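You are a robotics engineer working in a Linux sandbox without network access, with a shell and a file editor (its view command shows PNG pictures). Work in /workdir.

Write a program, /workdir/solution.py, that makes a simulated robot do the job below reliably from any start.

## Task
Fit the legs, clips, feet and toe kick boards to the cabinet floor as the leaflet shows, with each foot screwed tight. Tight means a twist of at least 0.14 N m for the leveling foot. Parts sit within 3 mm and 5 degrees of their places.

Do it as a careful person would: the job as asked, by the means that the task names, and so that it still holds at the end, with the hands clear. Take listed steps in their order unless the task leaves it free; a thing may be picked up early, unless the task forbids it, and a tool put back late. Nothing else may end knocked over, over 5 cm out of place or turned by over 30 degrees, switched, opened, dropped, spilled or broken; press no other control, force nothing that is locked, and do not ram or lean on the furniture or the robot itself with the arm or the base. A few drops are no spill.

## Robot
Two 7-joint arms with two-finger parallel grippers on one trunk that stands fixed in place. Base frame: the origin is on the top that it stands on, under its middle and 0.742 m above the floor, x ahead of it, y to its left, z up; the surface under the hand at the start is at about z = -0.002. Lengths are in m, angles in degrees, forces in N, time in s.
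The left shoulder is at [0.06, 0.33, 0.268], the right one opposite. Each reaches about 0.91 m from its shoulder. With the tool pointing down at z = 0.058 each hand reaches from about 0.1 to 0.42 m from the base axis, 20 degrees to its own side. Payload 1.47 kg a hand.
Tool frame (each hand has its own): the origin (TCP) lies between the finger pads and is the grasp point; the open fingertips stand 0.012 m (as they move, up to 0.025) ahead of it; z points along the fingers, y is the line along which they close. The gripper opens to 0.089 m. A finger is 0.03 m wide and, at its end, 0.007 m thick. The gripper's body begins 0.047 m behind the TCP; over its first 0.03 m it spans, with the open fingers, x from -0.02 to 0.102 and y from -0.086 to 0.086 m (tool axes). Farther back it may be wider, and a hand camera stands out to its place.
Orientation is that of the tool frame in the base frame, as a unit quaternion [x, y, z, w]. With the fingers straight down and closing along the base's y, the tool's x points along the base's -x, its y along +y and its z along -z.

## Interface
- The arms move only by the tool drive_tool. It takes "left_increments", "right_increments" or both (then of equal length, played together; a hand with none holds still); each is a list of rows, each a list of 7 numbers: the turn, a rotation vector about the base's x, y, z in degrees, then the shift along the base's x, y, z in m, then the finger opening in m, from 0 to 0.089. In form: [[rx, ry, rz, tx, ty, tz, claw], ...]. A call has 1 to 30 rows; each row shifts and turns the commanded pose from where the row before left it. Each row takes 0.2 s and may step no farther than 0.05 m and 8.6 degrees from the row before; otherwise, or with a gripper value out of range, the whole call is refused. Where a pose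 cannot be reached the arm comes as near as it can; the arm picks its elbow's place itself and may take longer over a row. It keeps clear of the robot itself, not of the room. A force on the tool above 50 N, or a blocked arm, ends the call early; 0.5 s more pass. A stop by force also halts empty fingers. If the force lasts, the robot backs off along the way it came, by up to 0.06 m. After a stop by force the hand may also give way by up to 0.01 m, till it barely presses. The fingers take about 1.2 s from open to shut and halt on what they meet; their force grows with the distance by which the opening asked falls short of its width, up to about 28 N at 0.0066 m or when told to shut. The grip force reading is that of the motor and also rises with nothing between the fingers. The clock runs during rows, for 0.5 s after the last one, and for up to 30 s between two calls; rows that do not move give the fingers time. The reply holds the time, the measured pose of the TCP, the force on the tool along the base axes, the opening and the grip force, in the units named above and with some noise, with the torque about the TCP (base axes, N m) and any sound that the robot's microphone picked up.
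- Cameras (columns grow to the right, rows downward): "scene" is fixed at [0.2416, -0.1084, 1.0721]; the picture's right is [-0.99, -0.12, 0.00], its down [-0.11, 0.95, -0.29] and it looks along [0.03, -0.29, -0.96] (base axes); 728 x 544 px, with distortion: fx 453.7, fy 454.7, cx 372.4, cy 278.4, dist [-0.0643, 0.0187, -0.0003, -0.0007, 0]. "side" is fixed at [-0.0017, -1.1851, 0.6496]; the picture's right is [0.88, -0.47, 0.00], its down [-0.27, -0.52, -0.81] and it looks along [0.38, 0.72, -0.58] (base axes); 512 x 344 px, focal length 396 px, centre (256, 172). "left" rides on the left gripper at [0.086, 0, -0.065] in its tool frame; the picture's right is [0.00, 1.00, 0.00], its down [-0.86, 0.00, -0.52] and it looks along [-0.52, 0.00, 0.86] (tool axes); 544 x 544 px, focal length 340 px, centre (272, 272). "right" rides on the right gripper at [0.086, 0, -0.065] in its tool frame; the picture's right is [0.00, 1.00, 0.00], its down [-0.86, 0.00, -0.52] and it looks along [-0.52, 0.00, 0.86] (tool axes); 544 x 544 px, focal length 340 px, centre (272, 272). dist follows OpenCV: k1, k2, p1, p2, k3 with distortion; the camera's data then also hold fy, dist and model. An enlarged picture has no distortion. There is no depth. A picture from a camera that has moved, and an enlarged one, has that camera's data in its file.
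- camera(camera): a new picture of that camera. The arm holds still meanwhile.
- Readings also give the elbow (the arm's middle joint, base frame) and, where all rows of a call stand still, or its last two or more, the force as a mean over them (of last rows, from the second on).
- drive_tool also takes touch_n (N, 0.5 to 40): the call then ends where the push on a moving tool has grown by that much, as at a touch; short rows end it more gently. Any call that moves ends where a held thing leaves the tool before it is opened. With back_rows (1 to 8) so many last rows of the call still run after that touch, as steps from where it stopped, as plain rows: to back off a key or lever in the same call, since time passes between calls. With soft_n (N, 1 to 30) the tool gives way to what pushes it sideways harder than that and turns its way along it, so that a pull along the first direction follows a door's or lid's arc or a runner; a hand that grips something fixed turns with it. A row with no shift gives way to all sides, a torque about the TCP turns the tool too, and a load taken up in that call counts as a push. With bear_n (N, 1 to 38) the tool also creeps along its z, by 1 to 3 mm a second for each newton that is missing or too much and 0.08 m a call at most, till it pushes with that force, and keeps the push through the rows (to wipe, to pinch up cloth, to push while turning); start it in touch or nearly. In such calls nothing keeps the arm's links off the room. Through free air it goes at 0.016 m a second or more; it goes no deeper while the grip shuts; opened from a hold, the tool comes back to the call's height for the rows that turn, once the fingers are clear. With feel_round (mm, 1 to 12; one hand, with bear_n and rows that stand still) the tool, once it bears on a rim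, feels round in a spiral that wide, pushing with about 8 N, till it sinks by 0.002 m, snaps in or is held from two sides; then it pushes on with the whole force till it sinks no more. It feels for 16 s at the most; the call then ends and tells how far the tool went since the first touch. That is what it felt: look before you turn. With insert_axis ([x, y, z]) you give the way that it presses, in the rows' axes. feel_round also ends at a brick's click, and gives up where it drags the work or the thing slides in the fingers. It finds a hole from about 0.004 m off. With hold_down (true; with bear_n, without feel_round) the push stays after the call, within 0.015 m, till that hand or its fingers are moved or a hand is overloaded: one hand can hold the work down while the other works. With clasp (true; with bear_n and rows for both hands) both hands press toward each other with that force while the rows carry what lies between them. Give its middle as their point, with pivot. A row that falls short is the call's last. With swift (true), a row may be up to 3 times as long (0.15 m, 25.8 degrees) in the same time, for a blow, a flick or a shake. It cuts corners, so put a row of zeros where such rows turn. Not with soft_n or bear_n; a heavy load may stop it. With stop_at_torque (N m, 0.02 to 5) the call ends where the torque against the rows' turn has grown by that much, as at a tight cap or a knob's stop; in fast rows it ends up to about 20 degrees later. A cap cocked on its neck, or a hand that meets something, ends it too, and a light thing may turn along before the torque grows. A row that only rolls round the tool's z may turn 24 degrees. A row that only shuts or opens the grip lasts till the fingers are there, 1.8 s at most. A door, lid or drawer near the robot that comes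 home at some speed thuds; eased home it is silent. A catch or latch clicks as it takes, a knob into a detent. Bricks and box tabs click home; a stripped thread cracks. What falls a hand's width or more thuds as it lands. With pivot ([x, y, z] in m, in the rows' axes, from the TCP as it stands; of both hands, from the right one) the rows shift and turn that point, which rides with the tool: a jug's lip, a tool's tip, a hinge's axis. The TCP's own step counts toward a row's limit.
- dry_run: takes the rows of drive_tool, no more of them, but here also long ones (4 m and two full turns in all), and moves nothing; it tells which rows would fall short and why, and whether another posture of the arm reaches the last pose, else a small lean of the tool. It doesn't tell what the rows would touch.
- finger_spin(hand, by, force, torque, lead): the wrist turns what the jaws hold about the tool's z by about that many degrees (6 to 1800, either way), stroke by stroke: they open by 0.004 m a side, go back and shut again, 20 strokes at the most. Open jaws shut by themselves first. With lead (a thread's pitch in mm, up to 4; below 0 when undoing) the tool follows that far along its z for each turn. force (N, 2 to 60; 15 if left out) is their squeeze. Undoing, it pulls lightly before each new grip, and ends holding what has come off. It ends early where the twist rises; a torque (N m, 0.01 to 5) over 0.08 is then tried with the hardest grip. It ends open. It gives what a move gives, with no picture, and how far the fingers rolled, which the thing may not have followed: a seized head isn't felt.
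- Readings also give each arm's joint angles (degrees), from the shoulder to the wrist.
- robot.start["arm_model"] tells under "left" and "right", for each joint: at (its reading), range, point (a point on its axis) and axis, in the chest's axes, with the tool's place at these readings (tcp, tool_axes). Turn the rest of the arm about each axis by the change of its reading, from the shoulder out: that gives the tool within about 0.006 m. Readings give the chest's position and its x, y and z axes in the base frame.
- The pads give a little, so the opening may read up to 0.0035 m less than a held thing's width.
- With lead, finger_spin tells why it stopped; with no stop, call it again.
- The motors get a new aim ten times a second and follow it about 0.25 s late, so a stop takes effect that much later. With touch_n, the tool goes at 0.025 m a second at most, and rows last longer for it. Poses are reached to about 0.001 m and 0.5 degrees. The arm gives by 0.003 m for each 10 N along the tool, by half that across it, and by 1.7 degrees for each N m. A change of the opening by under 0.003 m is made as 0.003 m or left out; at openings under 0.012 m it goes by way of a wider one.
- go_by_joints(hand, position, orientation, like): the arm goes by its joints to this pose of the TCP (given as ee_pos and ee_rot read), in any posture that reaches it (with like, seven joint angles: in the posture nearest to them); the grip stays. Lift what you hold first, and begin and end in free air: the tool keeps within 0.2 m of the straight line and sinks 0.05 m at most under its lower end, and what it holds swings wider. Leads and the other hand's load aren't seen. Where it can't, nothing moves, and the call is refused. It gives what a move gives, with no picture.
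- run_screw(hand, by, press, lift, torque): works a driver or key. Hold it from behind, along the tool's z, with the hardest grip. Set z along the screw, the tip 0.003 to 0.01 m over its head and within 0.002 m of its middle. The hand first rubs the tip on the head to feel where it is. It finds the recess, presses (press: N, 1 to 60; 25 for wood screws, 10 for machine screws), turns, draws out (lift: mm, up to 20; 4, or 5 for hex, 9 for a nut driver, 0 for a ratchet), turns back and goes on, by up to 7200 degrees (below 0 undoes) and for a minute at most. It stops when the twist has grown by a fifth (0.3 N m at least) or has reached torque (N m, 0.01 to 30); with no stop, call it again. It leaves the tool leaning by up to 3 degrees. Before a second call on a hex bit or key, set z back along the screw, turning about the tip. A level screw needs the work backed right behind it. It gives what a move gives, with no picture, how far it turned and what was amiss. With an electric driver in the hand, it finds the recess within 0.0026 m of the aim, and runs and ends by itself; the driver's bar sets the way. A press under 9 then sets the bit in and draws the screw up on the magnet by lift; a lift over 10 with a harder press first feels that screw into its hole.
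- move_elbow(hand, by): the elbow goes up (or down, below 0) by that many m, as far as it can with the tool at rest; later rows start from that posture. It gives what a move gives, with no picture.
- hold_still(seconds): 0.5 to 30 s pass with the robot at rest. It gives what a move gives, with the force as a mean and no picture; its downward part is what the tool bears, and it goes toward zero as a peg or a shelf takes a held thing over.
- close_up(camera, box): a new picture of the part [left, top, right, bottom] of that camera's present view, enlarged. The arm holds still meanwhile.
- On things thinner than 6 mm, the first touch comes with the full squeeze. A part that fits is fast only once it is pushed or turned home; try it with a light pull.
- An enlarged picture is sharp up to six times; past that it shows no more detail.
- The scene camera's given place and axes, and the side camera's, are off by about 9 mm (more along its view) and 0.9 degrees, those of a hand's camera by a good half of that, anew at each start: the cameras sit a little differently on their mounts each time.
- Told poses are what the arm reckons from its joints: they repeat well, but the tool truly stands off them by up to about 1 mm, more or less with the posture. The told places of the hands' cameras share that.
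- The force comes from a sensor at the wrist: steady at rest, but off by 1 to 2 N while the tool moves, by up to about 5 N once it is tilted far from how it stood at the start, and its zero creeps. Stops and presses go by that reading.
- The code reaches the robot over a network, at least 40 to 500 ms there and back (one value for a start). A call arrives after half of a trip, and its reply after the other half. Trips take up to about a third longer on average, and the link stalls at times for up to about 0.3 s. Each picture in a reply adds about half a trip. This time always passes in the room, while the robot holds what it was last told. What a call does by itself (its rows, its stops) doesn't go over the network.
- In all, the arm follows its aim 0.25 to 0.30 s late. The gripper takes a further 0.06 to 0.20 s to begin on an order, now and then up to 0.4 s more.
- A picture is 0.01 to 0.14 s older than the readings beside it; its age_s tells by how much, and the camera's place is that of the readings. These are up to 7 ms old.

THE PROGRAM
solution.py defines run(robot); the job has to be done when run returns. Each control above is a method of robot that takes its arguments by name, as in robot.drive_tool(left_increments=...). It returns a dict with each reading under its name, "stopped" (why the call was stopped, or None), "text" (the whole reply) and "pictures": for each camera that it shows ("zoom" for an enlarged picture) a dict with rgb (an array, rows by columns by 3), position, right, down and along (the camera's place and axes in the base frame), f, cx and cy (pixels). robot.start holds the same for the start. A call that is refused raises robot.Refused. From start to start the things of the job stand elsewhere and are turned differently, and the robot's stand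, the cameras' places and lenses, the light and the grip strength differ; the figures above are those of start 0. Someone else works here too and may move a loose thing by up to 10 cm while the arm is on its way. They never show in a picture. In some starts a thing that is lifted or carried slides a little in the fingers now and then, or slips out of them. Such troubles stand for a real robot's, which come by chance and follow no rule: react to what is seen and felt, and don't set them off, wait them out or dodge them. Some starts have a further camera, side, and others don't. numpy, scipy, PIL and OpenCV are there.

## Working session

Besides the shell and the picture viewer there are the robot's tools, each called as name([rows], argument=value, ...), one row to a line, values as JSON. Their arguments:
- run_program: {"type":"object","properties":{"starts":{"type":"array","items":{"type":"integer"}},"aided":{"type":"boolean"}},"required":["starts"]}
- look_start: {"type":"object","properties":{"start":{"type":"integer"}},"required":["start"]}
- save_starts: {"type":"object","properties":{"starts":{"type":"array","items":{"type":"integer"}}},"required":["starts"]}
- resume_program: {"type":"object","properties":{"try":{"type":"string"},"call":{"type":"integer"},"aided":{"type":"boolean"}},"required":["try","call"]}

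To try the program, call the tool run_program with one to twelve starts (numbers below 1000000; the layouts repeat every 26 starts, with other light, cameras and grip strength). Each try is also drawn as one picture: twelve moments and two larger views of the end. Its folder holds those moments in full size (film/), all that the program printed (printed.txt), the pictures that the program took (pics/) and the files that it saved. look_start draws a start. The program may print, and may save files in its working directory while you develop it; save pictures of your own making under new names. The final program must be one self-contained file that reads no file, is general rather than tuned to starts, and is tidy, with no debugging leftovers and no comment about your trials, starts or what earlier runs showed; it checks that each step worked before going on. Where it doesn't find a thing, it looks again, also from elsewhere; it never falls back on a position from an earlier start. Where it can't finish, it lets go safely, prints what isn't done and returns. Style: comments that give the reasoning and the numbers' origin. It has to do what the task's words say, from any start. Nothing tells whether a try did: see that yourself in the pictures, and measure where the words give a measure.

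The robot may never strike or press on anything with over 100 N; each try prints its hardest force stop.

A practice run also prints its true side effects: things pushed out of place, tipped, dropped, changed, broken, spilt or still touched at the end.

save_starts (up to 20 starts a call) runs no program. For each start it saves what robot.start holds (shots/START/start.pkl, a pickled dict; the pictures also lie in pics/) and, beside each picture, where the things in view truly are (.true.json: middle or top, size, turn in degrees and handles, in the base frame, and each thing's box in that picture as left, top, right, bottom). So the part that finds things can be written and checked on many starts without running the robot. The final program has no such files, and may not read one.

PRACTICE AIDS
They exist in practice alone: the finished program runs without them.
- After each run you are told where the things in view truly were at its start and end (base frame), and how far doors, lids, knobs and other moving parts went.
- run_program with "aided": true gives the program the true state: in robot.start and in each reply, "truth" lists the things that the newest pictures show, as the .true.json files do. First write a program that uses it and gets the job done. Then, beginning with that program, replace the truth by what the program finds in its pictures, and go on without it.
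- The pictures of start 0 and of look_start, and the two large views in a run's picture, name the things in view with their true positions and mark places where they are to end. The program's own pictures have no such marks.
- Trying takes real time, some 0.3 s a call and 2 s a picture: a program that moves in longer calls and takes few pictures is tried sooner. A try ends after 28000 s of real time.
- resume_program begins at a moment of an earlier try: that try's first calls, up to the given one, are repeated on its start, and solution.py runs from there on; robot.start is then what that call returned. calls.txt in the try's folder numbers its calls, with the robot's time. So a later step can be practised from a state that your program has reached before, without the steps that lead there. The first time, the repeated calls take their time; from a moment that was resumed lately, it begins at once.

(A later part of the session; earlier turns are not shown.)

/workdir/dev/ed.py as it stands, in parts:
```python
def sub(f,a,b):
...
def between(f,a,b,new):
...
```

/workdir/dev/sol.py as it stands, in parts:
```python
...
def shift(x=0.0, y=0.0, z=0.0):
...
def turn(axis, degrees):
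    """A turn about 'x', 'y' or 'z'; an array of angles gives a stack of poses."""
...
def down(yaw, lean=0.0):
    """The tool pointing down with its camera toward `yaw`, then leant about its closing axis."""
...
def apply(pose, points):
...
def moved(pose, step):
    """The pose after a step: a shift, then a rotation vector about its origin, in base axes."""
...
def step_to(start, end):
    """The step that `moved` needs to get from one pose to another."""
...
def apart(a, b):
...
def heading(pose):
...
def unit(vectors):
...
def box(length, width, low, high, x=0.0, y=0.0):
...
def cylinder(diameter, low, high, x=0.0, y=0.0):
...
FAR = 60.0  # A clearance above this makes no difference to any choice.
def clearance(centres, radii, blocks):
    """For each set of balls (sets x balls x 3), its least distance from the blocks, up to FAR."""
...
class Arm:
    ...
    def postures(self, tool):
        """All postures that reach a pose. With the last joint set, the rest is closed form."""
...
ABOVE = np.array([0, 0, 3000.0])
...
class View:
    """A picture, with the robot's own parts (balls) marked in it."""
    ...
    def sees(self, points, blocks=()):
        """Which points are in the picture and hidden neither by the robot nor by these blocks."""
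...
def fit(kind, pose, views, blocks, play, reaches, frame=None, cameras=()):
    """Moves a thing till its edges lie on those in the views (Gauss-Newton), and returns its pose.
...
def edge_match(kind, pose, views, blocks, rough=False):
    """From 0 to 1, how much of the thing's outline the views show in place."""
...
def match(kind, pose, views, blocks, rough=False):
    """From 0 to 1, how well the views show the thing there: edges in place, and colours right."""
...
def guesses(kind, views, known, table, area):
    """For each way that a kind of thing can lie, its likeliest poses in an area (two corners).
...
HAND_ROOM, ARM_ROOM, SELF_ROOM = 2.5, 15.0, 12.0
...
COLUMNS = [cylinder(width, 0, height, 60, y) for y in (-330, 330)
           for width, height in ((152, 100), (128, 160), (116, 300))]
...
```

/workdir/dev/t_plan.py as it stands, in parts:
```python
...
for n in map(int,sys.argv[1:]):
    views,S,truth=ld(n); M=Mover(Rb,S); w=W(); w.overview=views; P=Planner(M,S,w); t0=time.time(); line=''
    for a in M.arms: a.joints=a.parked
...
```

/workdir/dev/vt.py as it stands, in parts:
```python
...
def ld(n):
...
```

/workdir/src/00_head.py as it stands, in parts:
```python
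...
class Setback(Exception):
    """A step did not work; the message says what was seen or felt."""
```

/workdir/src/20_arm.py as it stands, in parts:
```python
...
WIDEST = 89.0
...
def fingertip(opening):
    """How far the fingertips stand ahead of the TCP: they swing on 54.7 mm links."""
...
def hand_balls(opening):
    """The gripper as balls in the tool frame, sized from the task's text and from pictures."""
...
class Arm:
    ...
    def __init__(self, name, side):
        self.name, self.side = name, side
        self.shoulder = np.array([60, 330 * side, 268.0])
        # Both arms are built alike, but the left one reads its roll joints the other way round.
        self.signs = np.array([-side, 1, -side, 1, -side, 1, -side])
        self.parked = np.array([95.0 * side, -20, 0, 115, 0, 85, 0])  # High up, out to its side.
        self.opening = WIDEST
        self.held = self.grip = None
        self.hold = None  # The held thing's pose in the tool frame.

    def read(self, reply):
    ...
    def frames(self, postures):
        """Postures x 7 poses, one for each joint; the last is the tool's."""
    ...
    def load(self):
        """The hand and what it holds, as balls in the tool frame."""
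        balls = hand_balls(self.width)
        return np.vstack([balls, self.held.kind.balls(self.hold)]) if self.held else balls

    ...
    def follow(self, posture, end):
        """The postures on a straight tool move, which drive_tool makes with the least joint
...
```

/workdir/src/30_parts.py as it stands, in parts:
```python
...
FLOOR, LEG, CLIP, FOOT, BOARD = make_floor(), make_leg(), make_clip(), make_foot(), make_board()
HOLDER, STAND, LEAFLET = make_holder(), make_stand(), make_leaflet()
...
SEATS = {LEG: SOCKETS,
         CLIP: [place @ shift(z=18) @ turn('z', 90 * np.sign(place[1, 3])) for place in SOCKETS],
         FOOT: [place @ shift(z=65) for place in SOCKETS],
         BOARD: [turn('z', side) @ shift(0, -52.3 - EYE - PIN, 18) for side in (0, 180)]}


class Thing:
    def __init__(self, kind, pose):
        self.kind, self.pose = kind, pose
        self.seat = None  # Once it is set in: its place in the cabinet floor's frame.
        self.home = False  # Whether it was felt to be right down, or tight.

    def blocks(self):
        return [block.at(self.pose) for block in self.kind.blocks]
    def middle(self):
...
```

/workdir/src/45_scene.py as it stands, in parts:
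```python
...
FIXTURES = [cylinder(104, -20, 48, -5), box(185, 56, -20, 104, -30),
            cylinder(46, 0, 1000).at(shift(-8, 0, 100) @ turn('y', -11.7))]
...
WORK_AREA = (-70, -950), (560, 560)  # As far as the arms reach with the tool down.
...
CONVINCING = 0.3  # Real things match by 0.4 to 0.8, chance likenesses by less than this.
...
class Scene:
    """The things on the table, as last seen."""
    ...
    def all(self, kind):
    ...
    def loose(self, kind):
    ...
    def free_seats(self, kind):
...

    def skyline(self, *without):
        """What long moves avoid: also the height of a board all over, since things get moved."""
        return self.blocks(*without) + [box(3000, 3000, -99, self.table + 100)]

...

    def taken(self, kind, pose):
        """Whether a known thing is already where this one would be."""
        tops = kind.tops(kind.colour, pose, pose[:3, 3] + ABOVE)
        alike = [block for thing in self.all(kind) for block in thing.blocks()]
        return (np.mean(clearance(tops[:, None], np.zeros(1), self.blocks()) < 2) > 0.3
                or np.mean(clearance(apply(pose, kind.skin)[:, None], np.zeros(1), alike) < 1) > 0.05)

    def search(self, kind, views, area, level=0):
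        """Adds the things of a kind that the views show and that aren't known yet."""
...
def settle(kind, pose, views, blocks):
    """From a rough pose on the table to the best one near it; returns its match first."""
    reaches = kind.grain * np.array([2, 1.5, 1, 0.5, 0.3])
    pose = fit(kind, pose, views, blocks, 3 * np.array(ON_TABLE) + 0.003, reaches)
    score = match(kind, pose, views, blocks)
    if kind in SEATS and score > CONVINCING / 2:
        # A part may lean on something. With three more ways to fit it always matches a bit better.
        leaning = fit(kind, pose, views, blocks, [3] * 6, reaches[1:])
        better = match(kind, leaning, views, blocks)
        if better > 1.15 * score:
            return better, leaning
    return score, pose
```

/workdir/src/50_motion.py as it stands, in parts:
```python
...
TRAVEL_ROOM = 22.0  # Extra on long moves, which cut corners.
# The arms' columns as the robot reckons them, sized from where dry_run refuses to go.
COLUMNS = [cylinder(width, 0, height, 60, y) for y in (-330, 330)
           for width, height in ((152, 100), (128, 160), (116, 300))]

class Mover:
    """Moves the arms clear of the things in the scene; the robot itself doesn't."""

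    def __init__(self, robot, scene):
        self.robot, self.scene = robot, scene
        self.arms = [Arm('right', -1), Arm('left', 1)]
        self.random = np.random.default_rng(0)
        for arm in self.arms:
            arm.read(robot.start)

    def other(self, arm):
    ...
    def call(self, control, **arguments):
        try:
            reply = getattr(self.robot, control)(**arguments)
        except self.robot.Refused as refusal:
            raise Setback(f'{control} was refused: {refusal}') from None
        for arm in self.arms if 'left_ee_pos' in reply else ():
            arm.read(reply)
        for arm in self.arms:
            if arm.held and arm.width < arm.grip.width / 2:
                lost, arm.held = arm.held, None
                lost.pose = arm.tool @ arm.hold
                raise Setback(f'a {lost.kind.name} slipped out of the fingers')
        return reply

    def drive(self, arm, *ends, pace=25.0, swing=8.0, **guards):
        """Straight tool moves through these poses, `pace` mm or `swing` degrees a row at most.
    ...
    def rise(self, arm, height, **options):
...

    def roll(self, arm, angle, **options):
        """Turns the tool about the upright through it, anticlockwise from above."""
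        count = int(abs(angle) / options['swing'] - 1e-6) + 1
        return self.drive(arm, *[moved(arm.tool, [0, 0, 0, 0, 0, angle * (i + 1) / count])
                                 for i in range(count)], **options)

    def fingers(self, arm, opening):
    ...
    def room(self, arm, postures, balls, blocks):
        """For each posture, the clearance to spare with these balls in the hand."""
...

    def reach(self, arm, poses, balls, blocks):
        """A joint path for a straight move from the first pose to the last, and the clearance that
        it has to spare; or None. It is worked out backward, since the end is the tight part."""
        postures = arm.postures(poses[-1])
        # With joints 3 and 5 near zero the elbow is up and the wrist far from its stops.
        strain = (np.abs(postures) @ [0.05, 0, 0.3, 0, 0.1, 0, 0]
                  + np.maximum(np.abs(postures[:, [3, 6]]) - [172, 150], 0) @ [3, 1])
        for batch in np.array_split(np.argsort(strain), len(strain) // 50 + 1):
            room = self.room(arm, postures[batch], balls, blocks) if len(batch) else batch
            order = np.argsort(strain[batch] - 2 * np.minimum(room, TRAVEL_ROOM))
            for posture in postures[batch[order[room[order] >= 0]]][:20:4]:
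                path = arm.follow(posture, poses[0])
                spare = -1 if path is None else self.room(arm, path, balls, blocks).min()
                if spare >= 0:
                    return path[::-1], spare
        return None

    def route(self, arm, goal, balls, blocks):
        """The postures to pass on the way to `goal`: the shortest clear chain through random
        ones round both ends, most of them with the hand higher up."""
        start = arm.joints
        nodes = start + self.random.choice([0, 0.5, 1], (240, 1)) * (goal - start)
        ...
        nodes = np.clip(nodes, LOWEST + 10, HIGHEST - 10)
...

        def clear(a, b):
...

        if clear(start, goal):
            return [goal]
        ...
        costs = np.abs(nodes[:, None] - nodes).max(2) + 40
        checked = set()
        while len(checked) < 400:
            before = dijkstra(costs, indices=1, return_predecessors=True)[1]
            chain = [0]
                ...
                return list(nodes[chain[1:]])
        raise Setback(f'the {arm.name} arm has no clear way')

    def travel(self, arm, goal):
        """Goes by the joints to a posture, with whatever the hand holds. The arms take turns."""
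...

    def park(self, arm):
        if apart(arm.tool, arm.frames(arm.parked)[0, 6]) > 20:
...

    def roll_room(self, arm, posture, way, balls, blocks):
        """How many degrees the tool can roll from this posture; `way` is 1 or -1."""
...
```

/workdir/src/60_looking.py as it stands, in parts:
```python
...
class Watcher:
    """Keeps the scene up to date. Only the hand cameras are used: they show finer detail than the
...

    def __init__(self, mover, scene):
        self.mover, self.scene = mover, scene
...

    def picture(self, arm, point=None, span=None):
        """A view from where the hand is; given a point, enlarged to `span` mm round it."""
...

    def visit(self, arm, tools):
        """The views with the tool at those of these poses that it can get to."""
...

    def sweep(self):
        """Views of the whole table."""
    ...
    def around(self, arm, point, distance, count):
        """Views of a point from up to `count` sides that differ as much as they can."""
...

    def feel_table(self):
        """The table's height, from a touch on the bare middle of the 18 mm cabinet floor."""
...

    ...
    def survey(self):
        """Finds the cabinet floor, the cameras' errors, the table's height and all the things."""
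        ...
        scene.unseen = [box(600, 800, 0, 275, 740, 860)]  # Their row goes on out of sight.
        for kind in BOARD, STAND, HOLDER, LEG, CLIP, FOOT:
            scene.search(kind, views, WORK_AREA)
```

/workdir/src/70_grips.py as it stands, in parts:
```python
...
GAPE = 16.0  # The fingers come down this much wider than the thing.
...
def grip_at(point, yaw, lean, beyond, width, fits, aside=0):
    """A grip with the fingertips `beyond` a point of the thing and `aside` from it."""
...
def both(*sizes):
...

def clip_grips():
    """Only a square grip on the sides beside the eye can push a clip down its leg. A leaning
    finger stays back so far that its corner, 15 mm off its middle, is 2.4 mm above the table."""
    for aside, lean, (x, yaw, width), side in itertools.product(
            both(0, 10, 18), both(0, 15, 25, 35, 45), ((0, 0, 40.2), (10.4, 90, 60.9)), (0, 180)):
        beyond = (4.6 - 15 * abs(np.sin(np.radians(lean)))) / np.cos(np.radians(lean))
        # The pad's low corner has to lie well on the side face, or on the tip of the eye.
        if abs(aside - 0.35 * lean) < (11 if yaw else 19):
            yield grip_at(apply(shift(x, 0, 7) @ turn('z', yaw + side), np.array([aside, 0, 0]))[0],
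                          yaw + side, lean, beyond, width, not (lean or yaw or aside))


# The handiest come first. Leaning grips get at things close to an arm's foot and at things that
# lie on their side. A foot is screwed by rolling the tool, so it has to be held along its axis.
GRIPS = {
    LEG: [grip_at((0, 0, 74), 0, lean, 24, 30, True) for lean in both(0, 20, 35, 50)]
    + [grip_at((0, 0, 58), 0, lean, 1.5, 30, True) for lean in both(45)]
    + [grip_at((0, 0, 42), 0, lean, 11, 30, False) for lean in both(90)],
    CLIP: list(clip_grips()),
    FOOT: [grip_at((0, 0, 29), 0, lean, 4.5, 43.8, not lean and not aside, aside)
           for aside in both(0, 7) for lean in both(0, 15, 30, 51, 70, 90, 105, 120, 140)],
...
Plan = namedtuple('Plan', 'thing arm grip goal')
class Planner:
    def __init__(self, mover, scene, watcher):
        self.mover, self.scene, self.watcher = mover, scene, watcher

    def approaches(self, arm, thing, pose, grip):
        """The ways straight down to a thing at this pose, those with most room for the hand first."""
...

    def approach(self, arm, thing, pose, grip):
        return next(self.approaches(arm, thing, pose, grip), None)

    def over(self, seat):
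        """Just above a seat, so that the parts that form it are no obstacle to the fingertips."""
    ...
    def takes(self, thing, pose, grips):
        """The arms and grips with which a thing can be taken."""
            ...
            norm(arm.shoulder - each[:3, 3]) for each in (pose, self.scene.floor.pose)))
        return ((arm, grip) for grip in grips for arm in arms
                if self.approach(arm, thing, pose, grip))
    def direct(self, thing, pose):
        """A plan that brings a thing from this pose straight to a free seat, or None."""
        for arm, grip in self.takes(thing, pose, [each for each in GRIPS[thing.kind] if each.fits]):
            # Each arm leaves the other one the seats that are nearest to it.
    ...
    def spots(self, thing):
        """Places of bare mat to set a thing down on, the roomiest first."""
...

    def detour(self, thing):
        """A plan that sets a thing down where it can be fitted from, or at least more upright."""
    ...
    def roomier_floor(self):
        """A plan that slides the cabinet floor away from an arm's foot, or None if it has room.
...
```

View /workdir/v/a.jpg

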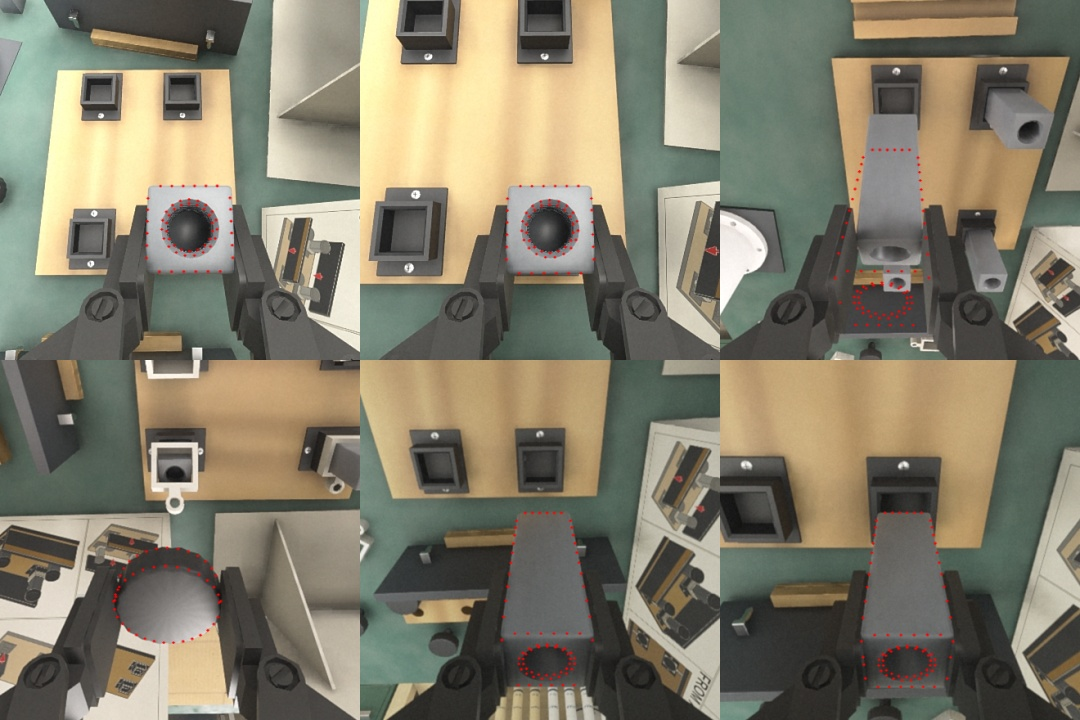

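```bash
cd /workdir && cat > src/80_fitting.py <<'E'
# ---------------------------------------------------------------- handling and fitting

GIVE = 0.45  # The arm and the pads yield by this many mm for each newton along the tool.
# How far past the mouth a light push has to bring a part; one that sits on the rim stays at 0.
CAUGHT = {LEG: 4.0, CLIP: 1.8, FOOT: 5.0, BOARD: 1.8}
THREAD, PITCH = 12.0, 3.0  # A foot goes down its thread by this much in all, and in one turn.
TIGHT = 0.22  # N m: half as much again as the task asks, and less than turns the whole work.


class Fitter:
    """Takes parts, sets them down and fits them."""

    def __init__(self, scene, mover, watcher, planner):
        self.scene, self.mover, self.watcher, self.planner = scene, mover, watcher, planner

    def come_above(self, arm, thing, pose, grip):
        approach = self.planner.approach(arm, thing, pose, grip)
        if not approach:
            raise Setback(f'the hand has no room at the {thing.kind.name}')
        self.mover.travel(arm, approach.high)
        return approach

    def lower(self, arm, *tools):
        """Moves through air that ought to be free, slowly enough to stop at a touch."""
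        if self.mover.drive(arm, *tools, pace=5, touch_n=5):
            raise Setback('the hand met something on its way down')
        if apart(arm.tool, tools[-1]) > 3.5:
            raise Setback('the arm fell short of its aim')

    def close_on(self, arm, thing, grip):
        self.mover.fingers(arm, 0)
        if not -4.5 < arm.width - grip.width < 2:  # The pads give by up to 3.5 mm.
            raise Setback(f'the fingers shut to {arm.width:.0f} mm on a {thing.kind.name}')

    def check_place(self, thing, views):
        planned = thing.pose
        if not self.scene.confirm(thing, views) or apart(thing.pose, planned) > 8:
            raise Setback(f'a {thing.kind.name} is not where it was')

    def take_hold(self, arm, thing, grip):
        """Looks at a thing from high above and from close by, and grips it where it is now."""
        thing.tries.append((arm, id(grip)))
        if abs(arm.opening - grip.width - GAPE) > 3:
            self.mover.fingers(arm, grip.width + GAPE)
        approach = self.come_above(arm, thing, thing.pose, grip)
        spin = inv(thing.pose) @ approach.pose
        views = []
        for close in False, True:
            views.append(self.watcher.picture(arm))
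            if thing.seat is not None:
                self.check_place(self.scene.floor, views)
            self.check_place(thing, views)
            tool = thing.pose @ spin @ grip.tool
            tips = apply(tool, hand_balls(arm.opening)[:, :3])[:, 2].min()
            over = shift(z=apply(thing.pose, thing.kind.skin)[:, 2].max() - tips + 14) @ tool
            self.lower(arm, over, *[tool] * close)
        self.close_on(arm, thing, grip)
        arm.grip = grip
        return approach._replace(pose=thing.pose @ spin)

    def pick(self, arm, thing, grip):
        approach = self.take_hold(arm, thing, grip)
        arm.held, thing.pose = thing, approach.pose
        self.mover.rise(arm, approach.rise, pace=18)

    def let_go(self, arm):
        """Takes the load off the arm, so that it doesn't spring forward, and opens the fingers."""
        if arm.force[2] > 4:
            self.mover.rise(arm, GIVE * (arm.force[2] - 2), pace=4)
        arm.held = None
        self.mover.fingers(arm, min(arm.width + GAPE, WIDEST))

    def check_hold(self, arm, view):
        """Measures how the held thing lies between the pads; returns how far it has slid."""
        kind, before = arm.held.kind, arm.tool @ inv(arm.grip.tool)
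        pads = arm.tool @ shift(z=fingertip(arm.width) - 10)

        def fitted(start, play, reaches, doubt):
            pose = fit(kind, start, [view], (), play, reaches, frame=pads)
            return edge_match(kind, pose, [view], ()) / doubt, pose

        # The more a fit may move, the better it matches by chance, so the more it is doubted.
        free = (3, 0.3, 3, 0.01, 5, 0.01), (8, 6, 4, 2, 1, 1)
        options = [fitted(before, (0.2, 0.2, 0.05, 0.01, 0.01, 0.01), (2, 1, 1), 1),
                   fitted(before, *free, 1.05)]
        options += [fitted(shift(z=-slid) @ pads @ turn('y', swung) @ inv(pads) @ before, *free, 1.2)
                    for slid in (0, 12, 24, 36) for swung in both(0, 15, 30)]
        score, pose = max(options, key=first)
        if score < CONVINCING:
            raise Setback(f'it is not clear how the {kind.name} lies in the fingers')
        arm.grip = arm.grip._replace(tool=inv(pose) @ arm.tool)
        return norm(apply(pose, kind.skin) - apply(before, kind.skin), axis=1).max()

    def carry_above(self, arm, pose):
        """Brings the held thing high over a pose. Returns the approach and the view from there."""
        for _ in range(3):
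            approach = self.come_above(arm, arm.held, pose, arm.grip)
            view = self.watcher.picture(arm)
            if self.check_hold(arm, view) < 4:
                return approach, view
        raise Setback(f'a {arm.held.kind.name} keeps sliding in the fingers')

    def set_down(self, arm, goal):
        """Lowers the held thing onto the table, till it is felt to bear."""
        thing = arm.held
        approach = self.come_above(arm, thing, goal, arm.grip)
        tool = approach.pose @ arm.grip.tool
        if not self.mover.drive(arm, shift(z=8) @ tool, pace=5, touch_n=4):
            self.mover.drive(arm, shift(z=-4) @ tool, pace=1.5, touch_n=2.5)
        thing.pose = approach.pose
        self.let_go(arm)
        self.mover.drive(arm, shift(z=approach.rise) @ tool)

    def aim(self, arm, seat):
        """Brings the held part close over a seat. Returns the approach and the part's pose there.
        Part and cabinet floor are measured in one picture, so the errors of camera and arm cancel."""
        floor = self.scene.floor
        approach, view = self.carry_above(arm, self.planner.over(seat))
        spun = seat @ inv(self.planner.over(seat)) @ approach.pose
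        self.check_place(floor, [view])
        self.lower(arm, floor.pose @ spun @ shift(z=ENTRY[arm.held.kind] + 28) @ arm.grip.tool)
        view = self.watcher.picture(arm)
        if self.check_hold(arm, view) > 8:
            raise Setback(f'a {arm.held.kind.name} slid in the fingers')
        self.check_place(floor, [view])
        return approach, floor.pose @ spun

    def hook_on(self, arm, mouth):
        """A clip has no chamfer and only 0.6 mm of play a side, less than the arm can aim. So it is
        tilted, and its low corner is hooked over the leg's; the leg is loose and leans along.
        Returns the pose of the leg's top, with its height as felt."""
        def tool(corner, out, up, tilt):
            return (mouth @ turn('z', corner) @ shift(out, 0, up) @ turn('y', tilt)
                    @ turn('z', -corner) @ arm.grip.tool)

        corner = max((45, 135, 225, 315),
                     key=lambda corner: self.mover.room_to(arm, tool(corner, 3.5, 12, 8)))
        self.lower(arm, tool(corner, 3.5, 9, 8))
        if not self.mover.drive(arm, tool(corner, 3.5, -6, 8), pace=1, touch_n=2):
            raise Setback('no leg was felt under a clip')
        # Tilted by 8 degrees, it touches with its middle 0.4 mm and its corner 3.5 mm below the top.
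        mouth = shift(z=arm.tool[2, 3] - tool(corner, 3.5, -0.4, 8)[2, 3]) @ mouth
        self.mover.drive(arm, tool(corner, 3.5, 0.8, 8), tool(corner, -2.5, 0.8, 8),
                         tool(corner, -2.5, -1.8, 0), pace=1.5, swing=2)
        return mouth

    def set_in(self, arm, place):
        """Starts the held part into its place, and feels that it has caught."""
        kind, mover = arm.held.kind, self.mover
        mouth = place @ shift(z=ENTRY[kind])
        if kind is CLIP:
            mouth = self.hook_on(arm, mouth)
        else:
            # A board's lower edge passes the eyes with 2 mm to spare, so it comes from outside.
            way = [shift(0, -4, 26), shift(0, -4, 8)] * (kind is BOARD) + [shift(z=5)]
            self.lower(arm, *[mouth @ step @ arm.grip.tool for step in way])
        rim = mouth @ arm.grip.tool
        mover.drive(arm, shift(z=-12) @ rim, pace=1, touch_n=8)
        if rim[2, 3] - arm.tool[2, 3] < CAUGHT[kind]:
            mover.drive(arm, arm.tool, bear_n=12, feel_round=4, insert_axis=[0, 0, -1])
        if rim[2, 3] - arm.tool[2, 3] < CAUGHT[kind]:
            raise Setback(f'a {kind.name} did not go in')

    def push_home(self, arm, thing, place):
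        """Pushes a gripped part down till it stops. The motors' lag adds 10 N to the first push and
        3 N to the slower second one, so both stay under the robot's stop at 50 N."""
        for force, pace in (26, 3), (38, 1):
            seated = place @ arm.grip.tool
            self.mover.drive(arm, shift(z=-3 - GIVE * force) @ seated, pace=pace, touch_n=force)
            thing.home = arm.tool[2, 3] - seated[2, 3] < 2.5
            if thing.home:
                break

    def screw_home(self, arm, foot):
        """Turns a gripped foot down its thread, stroke by stroke, and tightens it."""
        mover, grip = self.mover, arm.grip
        balls, obstacles = grip.balls(), self.scene.obstacles(foot)
        axis, zero = foot.pose[:2, 3], arm.torque[2]
        # A quick stroke would overrun the seat and swing the whole work round, so the last 2 mm
        # are turned slowly.
        quick = (min(self.scene.height(foot), THREAD) - 2) / PITCH * 360
        while quick > -900:
            stroke = mover.roll_room(arm, arm.joints, -1, balls, obstacles)
            if stroke < 20:
                raise Setback('the hand has no room to turn a foot')
            fast = np.clip(quick, 0, stroke)
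            if (mover.roll(arm, -fast, swing=20, bear_n=3, stop_at_torque=0.1)
                    or mover.roll(arm, fast - stroke, swing=2, bear_n=6, stop_at_torque=0.07)):
                for _ in range(12):
                    foot.home = arm.torque[2] - zero > TIGHT
                    if foot.home:
                        return
                    mover.roll(arm, -1, swing=0.5, bear_n=8)
            quick -= stroke
            self.let_go(arm)
            mover.roll(arm, mover.roll_room(arm, arm.joints, 1, balls, obstacles), swing=23)
            mover.drive(arm, shift(*axis, arm.tool[2, 3]) @ down(heading(arm.tool)))
            self.close_on(arm, foot, grip)
        raise Setback('a foot turns without getting tight')

    def leave(self, arm, thing, approach):
        """Lets go of a part in its seat, and sees from above that it stays there."""
        self.let_go(arm)
        self.mover.rise(arm, arm.frames(approach.high)[0, 6, 2, 3] - arm.tool[2, 3])
        views = [self.watcher.picture(arm)]
        self.check_place(self.scene.floor, views)
        if not self.scene.confirm(thing, views):
            raise Setback(f'a {thing.kind.name} is not seen in its place')

    def fit_part(self, plan):
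        """Takes a part to its seat. A foot is left standing on its thread, to be gripped afresh."""
        thing, arm = plan.thing, plan.arm
        self.pick(arm, thing, plan.grip)
        approach, place = self.aim(arm, plan.goal)
        self.set_in(arm, place)
        thing.seat, thing.pose, thing.tries, arm.held = plan.goal, place, [], None
        if thing.kind is not FOOT:
            self.push_home(arm, thing, place)
        self.leave(arm, thing, approach)

    def finish(self, plan):
        """Grips a part that is started into its seat, and brings it home."""
        thing, arm = plan.thing, plan.arm
        approach = self.take_hold(arm, thing, plan.grip)
        if thing.kind is FOOT:
            self.screw_home(arm, thing)
        else:
            self.push_home(arm, thing, shift(z=-self.scene.height(thing)) @ approach.pose)
        self.leave(arm, thing, approach)

    def move_aside(self, plan):
        self.pick(plan.arm, plan.thing, plan.grip)
        self.carry_above(plan.arm, plan.goal)
        self.set_down(plan.arm, plan.goal)

    def slide_floor(self, plan):
        floor, arm = plan.thing, plan.arm
        slide = plan.goal @ inv(floor.pose)
        approach = self.take_hold(arm, floor, plan.grip)
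        gripped = arm.tool
        self.mover.drive(arm, slide @ gripped, pace=4, touch_n=15)  # It slides at about 4 N.
        self.scene.move(floor, shift(*step_to(gripped, arm.tool)[:2]) @ floor.pose)
        self.let_go(arm)
        self.mover.rise(arm, approach.rise)
E
cat > src/90_job.py <<'E'
# ---------------------------------------------------------------- the job

PATIENCE = 20  # So many setbacks are put right before the job is given up.


class Job:
    """The order of the work, and what to do when a step goes wrong."""

    def __init__(self, robot):
        self.scene = Scene()
        self.mover = Mover(robot, self.scene)
        self.watcher = Watcher(self.scene, self.mover)
        self.planner = Planner(self.scene, self.mover, self.watcher)
        self.fitter = Fitter(self.scene, self.mover, self.watcher, self.planner)
        self.surveyed = False

    def advance(self, kind):
        """Does the next step for one kind of part; False if none is left."""
        scene, planner, fitter = self.scene, self.planner, self.fitter
        started = [thing for thing in scene.all(kind)
                   if thing.seat is not None and not thing.home and len(thing.tries) < 3]
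        if not started and not scene.free_seats(kind):
            return False
        for things, make_plan, carry_out in ((started, planner.regrip, fitter.finish),
                                             (scene.loose(kind), planner.direct, fitter.fit_part),
                                             (scene.loose(kind), planner.detour, fitter.move_aside)):
            for plan in filter(None, map(make_plan, things)):
                carry_out(plan)
                return True
        raise Setback(f'no {kind.name} can be found and reached')

    def work(self):
        if not self.surveyed:
            self.watcher.survey()
            self.surveyed = True
            plan = self.planner.roomier_floor()
            if plan:
                self.fitter.slide_floor(plan)
        while any(map(self.advance, SEATS)):
            pass
        self.watcher.look_again(self.scene.floor.middle())
        if any(map(self.advance, SEATS)):
            raise Setback('the last look showed that more was to be done')

    def free_hands(self):
        """Opens each hand or sets down what it carries, and lifts it clear of the work."""
        for arm in self.mover.arms:
            if not arm.held and not arm.opening:
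                self.fitter.let_go(arm)
            self.mover.lift_clear(arm)
            if arm.held:
                self.fitter.set_down(arm, self.planner.resting_place(arm))

    def run(self):
        trouble = None
        for _ in range(PATIENCE):
            try:
                self.free_hands()
                if self.surveyed:
                    self.watcher.look_again(trouble)
                self.work()
                break
            except Setback as setback:
                print(f'Setback: {setback}.')
                trouble = np.r_[self.mover.busy.tool[:2, 3], self.scene.table]
        try:
            self.free_hands()
            for arm in self.mover.arms:
                self.mover.park(arm)
        except Setback as setback:
            print(f'The arms are not parked: {setback}.')
        self.report()

    def report(self):
        missing = {kind.name: kind.count - sum(thing.home for thing in self.scene.all(kind))
                   for kind in SEATS}
        undone = [f'{name} ({count} of them)' for name, count in missing.items() if count]
        print(f'Not done: {", ".join(undone)}.' if undone else 'All parts are fitted.')


def run(robot):
    Job(robot).run()
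E
cat > /tmp/e.py <<'E'
from ed import *
sub('20_arm.py','''        self.hold = None  # The held thing's pose in the tool frame.\n''','')
sub('20_arm.py','''        return np.vstack([balls, self.held.kind.balls(self.hold)]) if self.held else balls''','''        if self.held:
            return np.vstack([balls, self.held.kind.balls(inv(self.grip.tool))])
        return balls''')
sub('30_parts.py','''for side in (0, 180)]}
''','''for side in (0, 180)]}
# How far above its seat each part meets the mouth of socket, leg or eye.
ENTRY = {LEG: 18, CLIP: 67, FOOT: 20, BOARD: 14}
''')
sub('30_parts.py','''right down, or tight.
''','''right down, or tight.
        self.tries = []  # The arms and grips that were used on it, so that others get a turn.
''')
between('45_scene.py','    def skyline(','    def taken(','''    def skyline(self, *without, top=np.inf):
        """What long moves avoid: also the height of a board all over, since things get moved."""
        return self.blocks(*without) + [box(3000, 3000, -99, min(self.table + 100, top))]

    def height(self, thing):
        """How far a part that is set in stands above its seat."""
        return thing.pose[2, 3] - self.floor.pose[2, 3] - thing.seat[2, 3]

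    def move(self, thing, pose):
        for fitted in self.things if thing is self.floor else ():
            if fitted.seat is not None:
                fitted.pose = pose @ inv(thing.pose) @ fitted.pose
        thing.pose = pose

    def confirm(self, thing, views):
        """Whether the views show a thing about where it was; if so, its pose is updated."""
        kind, blocks = thing.kind, self.blocks(thing)
        if thing.seat is None:
            score, pose = settle(kind, thing.pose, views, blocks)
        else:
            score, pose = settle_over(kind, self.floor.pose @ thing.seat, views, blocks)
        if score > CONVINCING:
            self.move(thing, pose)
            thing.home = thing.home and self.height(thing) < 4.5  # Heights are seen to 2 mm.
        return score > CONVINCING

    def in_sight(self, thing, views):
        """Whether two of the views are near enough to a thing, and would show most of its top."""
        tops = thing.kind.tops(thing.kind.colour, thing.pose, thing.pose[:3, 3] + ABOVE)
        return sum(view.sees(tops, self.blocks(thing)).mean() > 0.6
                   for view in views if apart(view.pose(), thing.pose) < 600) > 1

    def refresh(self, views, area):
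        """Drops what the views ought to show and don't, and searches for all that is missing."""
        floor = self.floor
        if not self.confirm(floor, views) and self.in_sight(floor, views):
            for pose in next(guesses(FLOOR, views, [], self.table, square(floor.middle(), 150)))[:1]:
                score, pose = settle(FLOOR, pose, views, FIXTURES)
                if score > CONVINCING:
                    self.move(floor, pose @ turn('z', 180 * (pose[:, 0] @ floor.pose[:, 0] < 0)))
        for thing in list(self.things):
            if (thing.kind not in (FLOOR, LEAFLET) and self.in_sight(thing, views)
                    and not self.confirm(thing, views)):
                self.things.remove(thing)
        for kind in SEATS:
            for seat in self.free_seats(kind):
                thing = Thing(kind, floor.pose @ seat)
                thing.seat = seat
                if len(self.all(kind)) < kind.count and self.confirm(thing, views):
                    self.things.append(thing)
        for kind in BOARD, STAND, HOLDER, LEG, CLIP, FOOT:
            self.search(kind, views, area)
        for kind in SEATS:
            self.search(kind, views, square(floor.middle(), 160), level=18)

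    def complete(self):
        return all(len(self.all(kind)) == kind.count for kind in SEATS)

''')
sub('45_scene.py','''    if kind in SEATS and score > CONVINCING / 2:''','''    if kind in SEATS and score > CONVINCING / 2 and len(views) > 2:''')
open('src/45_scene.py','a').write('''

def settle_over(kind, seated, views, blocks):
    """The same for a part in its seat, or anywhere on the straight way into it."""
    pose = max((seated @ shift(z=height) for height in range(0, ENTRY[kind], 4)),
               key=lambda pose: match(kind, pose, views, blocks, rough=True))
    pose = fit(kind, pose, views, blocks, (0.3, 0.3, 1, 0.003, 0.003, 1), (5, 3, 2, 1, 1))
    return match(kind, pose, views, blocks), pose


def square(point, half):
    return point[:2] - half, point[:2] + half
''')
# ---- motion
between('50_motion.py','COLUMNS = [','\n\nclass Mover','''COLUMNS = [cylinder(*size, 60, y) for y in (-330, 330)
           for size in ((116, 0, 300), (143, 34, 100), (126, 100, 160))]
''')
sub('50_motion.py','''        self.random = np''','''        self.busy = self.arms[0]  # The one that moved last.
        self.random = np''')
sub('50_motion.py','''                lost.pose = arm.tool @ arm.hold
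''','''                self.scene.things.remove(lost)
''')
sub('50_motion.py','''        count = int(abs(angle) / options['swing'] - 1e-6) + 1
''','''        count = int(np.ceil(abs(angle) / options['swing']))
''')
sub('50_motion.py','''    def roll(self''','''    def lift_clear(self, arm):
        """Goes straight up till the hand and its load are above all things on the table."""
        height = self.scene.table + 150 - apply(arm.tool, arm.load()[:, :3])[:, 2].min()
        if self.room(arm, arm.joints, arm.load(), self.scene.unseen) < 0:
            height = max(height, 60)
        if height > 0:
            self.rise(arm, height, pace=12)

    def roll(self''')
sub('50_motion.py','''    def reach(self''','''    def room_to(self, arm, tool):
        """The clearance to spare at the end of a straight move from where the arm is."""
        path = arm.follow(arm.joints, tool)
        if path is None:
            return -FAR
        return self.room(arm, path[-1], hand_balls(arm.width), self.scene.obstacles(arm.held))[0]

    def reach(self''')
between('50_motion.py','    def route(','        start = arm.joints','''    def route(self, arm, goal, straight):
        """The postures to pass on the way to `goal`: none if it may go `straight` and can, else the
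        shortest clear chain through random ones round both ends, most with the hand higher up."""
        balls = arm.load()
        lowest = apply(arm.frames([arm.joints, goal])[:, 6], balls[:, :3])[..., 2].min()
        blocks = self.scene.skyline(arm.held, top=lowest - TRAVEL_ROOM)
''')
sub('50_motion.py','        if clear(start, goal):','        if straight and clear(start, goal):')
sub('50_motion.py','''        checked = set()
''','''        costs[0, 1] = costs[1, 0] = np.inf
        checked = set()
''')
sub('50_motion.py','''        raise Setback(f'the {arm.name} arm has no clear way')
''','''        return None
''')
between('50_motion.py','    def travel(','    def park(','''    def swing_through(self, arm, stops):
        """Goes by the joints through these postures; False if the robot refuses one."""
        while stops:
            tools = arm.frames(np.linspace(arm.joints, stops[0], 9))[:, 6]
            way = tools[:, :3, 3]
            # go_by_joints takes another way if the tool strays 200 mm or sags 50 mm on this one.
            strays = norm(np.cross(way - way[0], unit(way[-1] - way[0])), axis=1).max()
            if strays > 150 or way[:, 2].min() < way[[0, -1], 2].min() - 35:
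                stops.insert(0, (arm.joints + stops[0]) / 2)
                continue
            try:
                reply = self.call(
                    'go_by_joints', hand=arm.name, position=(way[-1] / 1000).tolist(),
                    orientation=Rotation.from_matrix(tools[-1, :3, :3]).as_quat().tolist(),
                    like=(stops.pop(0) * arm.signs).tolist())
            except Refusal:
                return False
            if reply['stopped']:
                raise Setback(reply['stopped'])
        return True

    def travel(self, arm, goal):
        """Brings an arm to a posture, with whatever its hand holds. The arms take turns."""
        if goal is not arm.parked:
            self.park(self.other(arm))
        self.busy = arm
        for attempt in range(6):
            stops = self.route(arm, goal, straight=not attempt)
            if stops and self.swing_through(arm, stops):
                self.call('hold_still', seconds=0.5)  # The arm is not quite at rest yet.
                return
        raise Setback(f'the {arm.name} arm has no clear way')

''')
sub('50_motion.py',"raise Setback(f'{control} was refused","raise Refusal(f'{control} was refused")
open('src/00_head.py','a').write('''

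class Refusal(Setback):
    """The robot turned a call down, and nothing moved."""
''')
# ---- looking
sub('60_looking.py','def __init__(self, mover, scene):','def __init__(self, scene, mover):')
between('60_looking.py','    def picture(','    def visit(','''    def picture(self, arm):
        picture = self.mover.call('camera', camera=arm.name)['pictures'][arm.name]
        return View(picture, self.cameras[arm],
                    np.vstack([each.balls() for each in self.mover.arms]))

''')
sub('60_looking.py','''    def feel_table(self):''','''    def look_again(self, point):
        """Looks round a point and then, if a part is still missing, at the whole table."""
        views = []
        for arm in sorted(self.mover.arms, key=lambda arm: norm(arm.tool[:3, 3] - point)):
            if len(views) < 3:
                views += self.around(arm, point, 400, 4)
        if views:
            self.scene.refresh(views, square(point, 260))
        if not self.scene.complete():
            self.scene.refresh(views + self.sweep(), WORK_AREA)

    def feel_table(self):''')
between('60_looking.py','        for kind in BOARD, STAND',None,'''        for kind in BOARD, STAND, HOLDER, LEG, CLIP, FOOT:
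            scene.search(kind, views, WORK_AREA)
''')
# ---- grips
sub('70_grips.py','def __init__(self, mover, scene, watcher):','def __init__(self, scene, mover, watcher):')
between('70_grips.py','def clip_grips','# The handiest','''def clip_grips():
    """A leaning finger stays back so far that its corner, 15 mm off its middle, is 2.4 mm above
    the table. Only pads beside the middle of the square can push a clip down without cocking it."""
    for aside, lean, (x, yaw, width), side in itertools.product(
            both(0, 10, 18), both(0, 15, 25, 35, 45), ((0, 0, 40.2), (10.4, 90, 60.9)), (0, 180)):
        beyond = (4.6 - 15 * abs(np.sin(np.radians(lean)))) / np.cos(np.radians(lean))
        # The pad's low corner has to lie well on the side face, or on the tip of the eye.
        off = abs(aside - 0.3 * lean)
        if off < (11 if yaw else 19):
            yield grip_at(apply(shift(x, 0, 7) @ turn('z', yaw + side), np.array([aside, 0, 0]))[0],
                          yaw + side, lean, beyond, width, not yaw and off < 5)


''')
sub('70_grips.py','''# lie on their side. A foot is screwed by rolling the tool, so it has to be held along its axis.''','''# lie on their side.''')
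sub('70_grips.py','43.8, not lean and not aside, aside)','43.8, abs(lean) < 40, aside)')
between('70_grips.py','    def approach(self','    def over(','''    def stroke(self, arm, foot, approach):
        return self.mover.roll_room(arm, approach.low, -1, GRIPS[FOOT][0].balls(),
                                    self.scene.obstacles(foot))

    def approach(self, arm, thing, pose, grip):
        """The best way down; to a foot on its thread, the one that leaves the longest stroke."""
        ways = self.approaches(arm, thing, pose, grip)
        if thing.kind is FOOT and thing.seat is not None:
            return max(ways, key=lambda way: self.stroke(arm, thing, way), default=None)
        return next(ways, None)

''')
between('70_grips.py','        return ((arm, grip) for grip in grips','        for arm, grip in self.takes(thing, pose, [each','''        pairs = sorted(((arm, grip) for grip in grips for arm in arms),
                       key=lambda pair: thing.tries.count((pair[0], id(pair[1]))) // 2)
        return ((arm, grip) for arm, grip in pairs if self.approach(arm, thing, pose, grip))

    def regrip(self, thing):
        """A plan for gripping a part in its seat. A foot is screwed by rolling the tool, so it has
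        to be held along its axis."""
        grips = [grip for grip in GRIPS[thing.kind] if grip.fits]
        for arm, grip in self.takes(thing, thing.pose, grips[:1] if thing.kind is FOOT else grips):
            return Plan(thing, arm, grip, thing.seat)
        return None

    def direct(self, thing, pose=None):
        """A plan that brings a thing from its pose, or this one, straight to a free seat."""
        pose = thing.pose if pose is None else pose
''')
sub('70_grips.py','''    def detour(self''','''    def resting_place(self, arm):
        """Where to put a held thing down: as it lay before, on bare mat or else where it lay."""
        thing = arm.held
        rest = max(thing.kind.layings, key=lambda rest: rest[2, :3] @ thing.pose[2, :3])
        for spot, yaw in itertools.product(itertools.islice(self.spots(thing), 6), range(0, 360, 45)):
            goal = spot @ turn('z', yaw) @ rest
            if self.approach(arm, thing, goal, arm.grip):
                return goal
        return thing.pose

    def detour(self''')
E
PYTHONPATH=dev python3 /tmp/e.py && sed -i 's/P=Planner(M,S,w)/P=Planner(S,M,w)/' dev/t_plan.py && python3 dev/build.py; export OMP_NUM_THREADS=1; (python3 dev/t_plan.py 2 9 16 0 > /tmp/o1 &  python3 dev/t_plan.py 1 21 19 8 > /tmp/o2; wait); cat /tmp/o1 /tmp/o2
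```

```text
1820 lines
2 12s  |leg l0 l2 l0 r0 |clip r0 r0 r0 viar29[160.0, 30.0, 0] r1 |foot r0(320) r0(320) r0(170) viar10[266.0, -580.0, 51] r0(320) |board r0 r0
9 9s  |leg l0 l0 l0 l0 |clip r0 r0 viar14[110.0, 100.0, 0] l0 viar2[110.0, 100.0, 0] l0 |foot l0(320) r0(320) r0(320) vial45[110.0, 110.0, 51] l1(320) |board l0 r0
16 11s  |leg l0 l0 l7 l0 |clip r0 r0 r0 STUCK[[93.0, -423.0, -2.0]] |foot r2(320) r0(320) r0(320) r0(320) |board r20 l0
0 4s  slide[10.  3.] |leg r0 r0 r0 r0 |clip r0 r0 r0 r0 |foot r0(320) r0(320) r0(320) r0(320) |board r0 r0
1 6s  slide[29. -8.] |leg r0 r0 r1 r2 |clip r0 r0 r0 viar2[230.0, 20.0, 0] r5 |foot r0(320) r0(160) r0(320) r0(240) |board r0 r0
21 5s  slide[ 35. -20.] |leg r0 r0 r7 r0 |clip r0 r0 r0 r4 |foot r0(320) r0(140) r3(40) r3(50) |board r0 r0
19 9s  slide[35. 20.] |leg r0 r0 r0 r7 |clip r0 r0 r0 viar2[170.0, 100.0, 0] r1 |foot r0(320) r0(230) r0(210) r0(320) |board r0 r26
8 14s  |leg r0 r0 r0 STUCK[[124.0, -394.0, 42.0]] |clip r0 r0 r0 r0 |foot r0(320) r0(320) r0(320) r0(320) |board r0 r0
```

```bash
cd /workdir && cat > dev/t_stuck.py <<'E'
import sys; sys.path.insert(0,'/workdir/dev')
from vt import *
class Rb: start=pickle.load(open('/workdir/shots/0/start.pkl','rb'))
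class W: pass
n,x,y=map(int,sys.argv[1:4])
views,S,truth=ld(n); M=Mover(Rb,S); w=W(); w.overview=views; P=Planner(S,M,w)
for a in M.arms: a.joints=a.parked
t=min(S.things,key=lambda t:norm(t.middle()[:2]-[x,y])); k=t.kind
for kk in SEATS:
    for o in S.loose(kk):
        if o is not t: o.seat=S.free_seats(kk)[0]; o.pose=S.floor.pose@o.seat
    if kk is k: break
R=[]
for i,g in enumerate(GRIPS[k]):
    for sp in np.arange(0,360,360/k.spins):
        T=t.pose@turn('z',sp)@g.tool; b=g.balls(); c=apply(T[None],b[:,:3])
        if abs(T[2,1])>.14 or T[2,2]>-.5: continue
        a1=clearance(c,b[:,3],COLUMNS)[0]-SELF_ROOM; a2=clearance(c,b[:,3],S.blocks(t))[0]-HAND_ROOM
        rr=[max(M.room(a,p,b,S.obstacles(t))) if len(p:=a.postures(T)) else -99 for a in M.arms] if min(a1,a2)>-15 else [-99,-99]
        R.append((max(rr),i,sp,a1,a2,rr))
for r in sorted(R,reverse=True)[:6]: print('g%d spin %d col %.1f blocks %.1f'%r[1:5],np.round(r[5],1),'fits',GRIPS[k][r[1]].fits,'w',GRIPS[k][r[1]].width)
print([(a.name,[i for i,q in enumerate(GRIPS[k]) if q is g]) for a,g in P.takes(t,t.pose,GRIPS[k])])
print([s[:2,3].tolist() for s in itertools.islice(P.spots(t),14)])
E
python3 dev/t_stuck.py 16 93 -423; python3 dev/t_stuck.py 8 124 -394; python3 /tmp/a.py 16 | cut -c1-520
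```

```text
g26 spin 0 col 14.0 blocks 21.5 [  1.8 -99. ] fits False w 60.9
g74 spin 0 col 5.7 blocks 11.6 [  1.8 -99. ] fits False w 60.9
g18 spin 0 col 10.7 blocks 18.0 [  1.6 -99. ] fits False w 60.9
g70 spin 0 col 1.5 blocks 8.1 [  1.5 -99. ] fits False w 60.9
g55 spin 0 col 0.2 blocks 16.5 [  0.2 -99. ] fits False w 60.9
g106 spin 0 col -0.6 blocks 3.7 [ -0.6 -99. ] fits False w 60.9
[('right', [18]), ('right', [26])]
[]
g7 spin 90 col -2.8 blocks 37.8 [ -2.8 -99. ] fits True w 30
g8 spin 270 col -2.8 blocks 3.8 [ -2.8 -99. ] fits True w 30
g2 spin 270 col -13.8 blocks 28.0 [-13.8 -99. ] fits True w 30
g8 spin 180 col -29.7 blocks 7.4 [-99 -99] fits True w 30
g8 spin 90 col -90.1 blocks -20.5 [-99 -99] fits True w 30
g8 spin 0 col -29.1 blocks 16.7 [-99 -99] fits True w 30
[]
[[180.0, -100.0], [100.0, -100.0], [200.0, 140.0]]
--- 16 L [0.445, 0.1265, 0.2493] R [0.4063, -0.3039, 0.2909] ['scene', 'right', 'left', 'side'] [0.06, -0.33, 0.0] [0.0001, 0.0, 0.268]
   floor:(298,-1,10|-93) leg:(126,250,33|102)(270,265,33|-164)(279,410,33|17)(373,295,33|25) leaflet:(579,199,124|86) foot:(81,-227,8|115)(330,-283,13|-96)(388,-458,8|-8)(402,-290,13|-96) board:(94,44,36|-93)(331,184,41|-178) clip:(93,-423,-2|-84)(231,-440,-2|159)(240,-346,-2|91)(351,-373,-2|34)
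```

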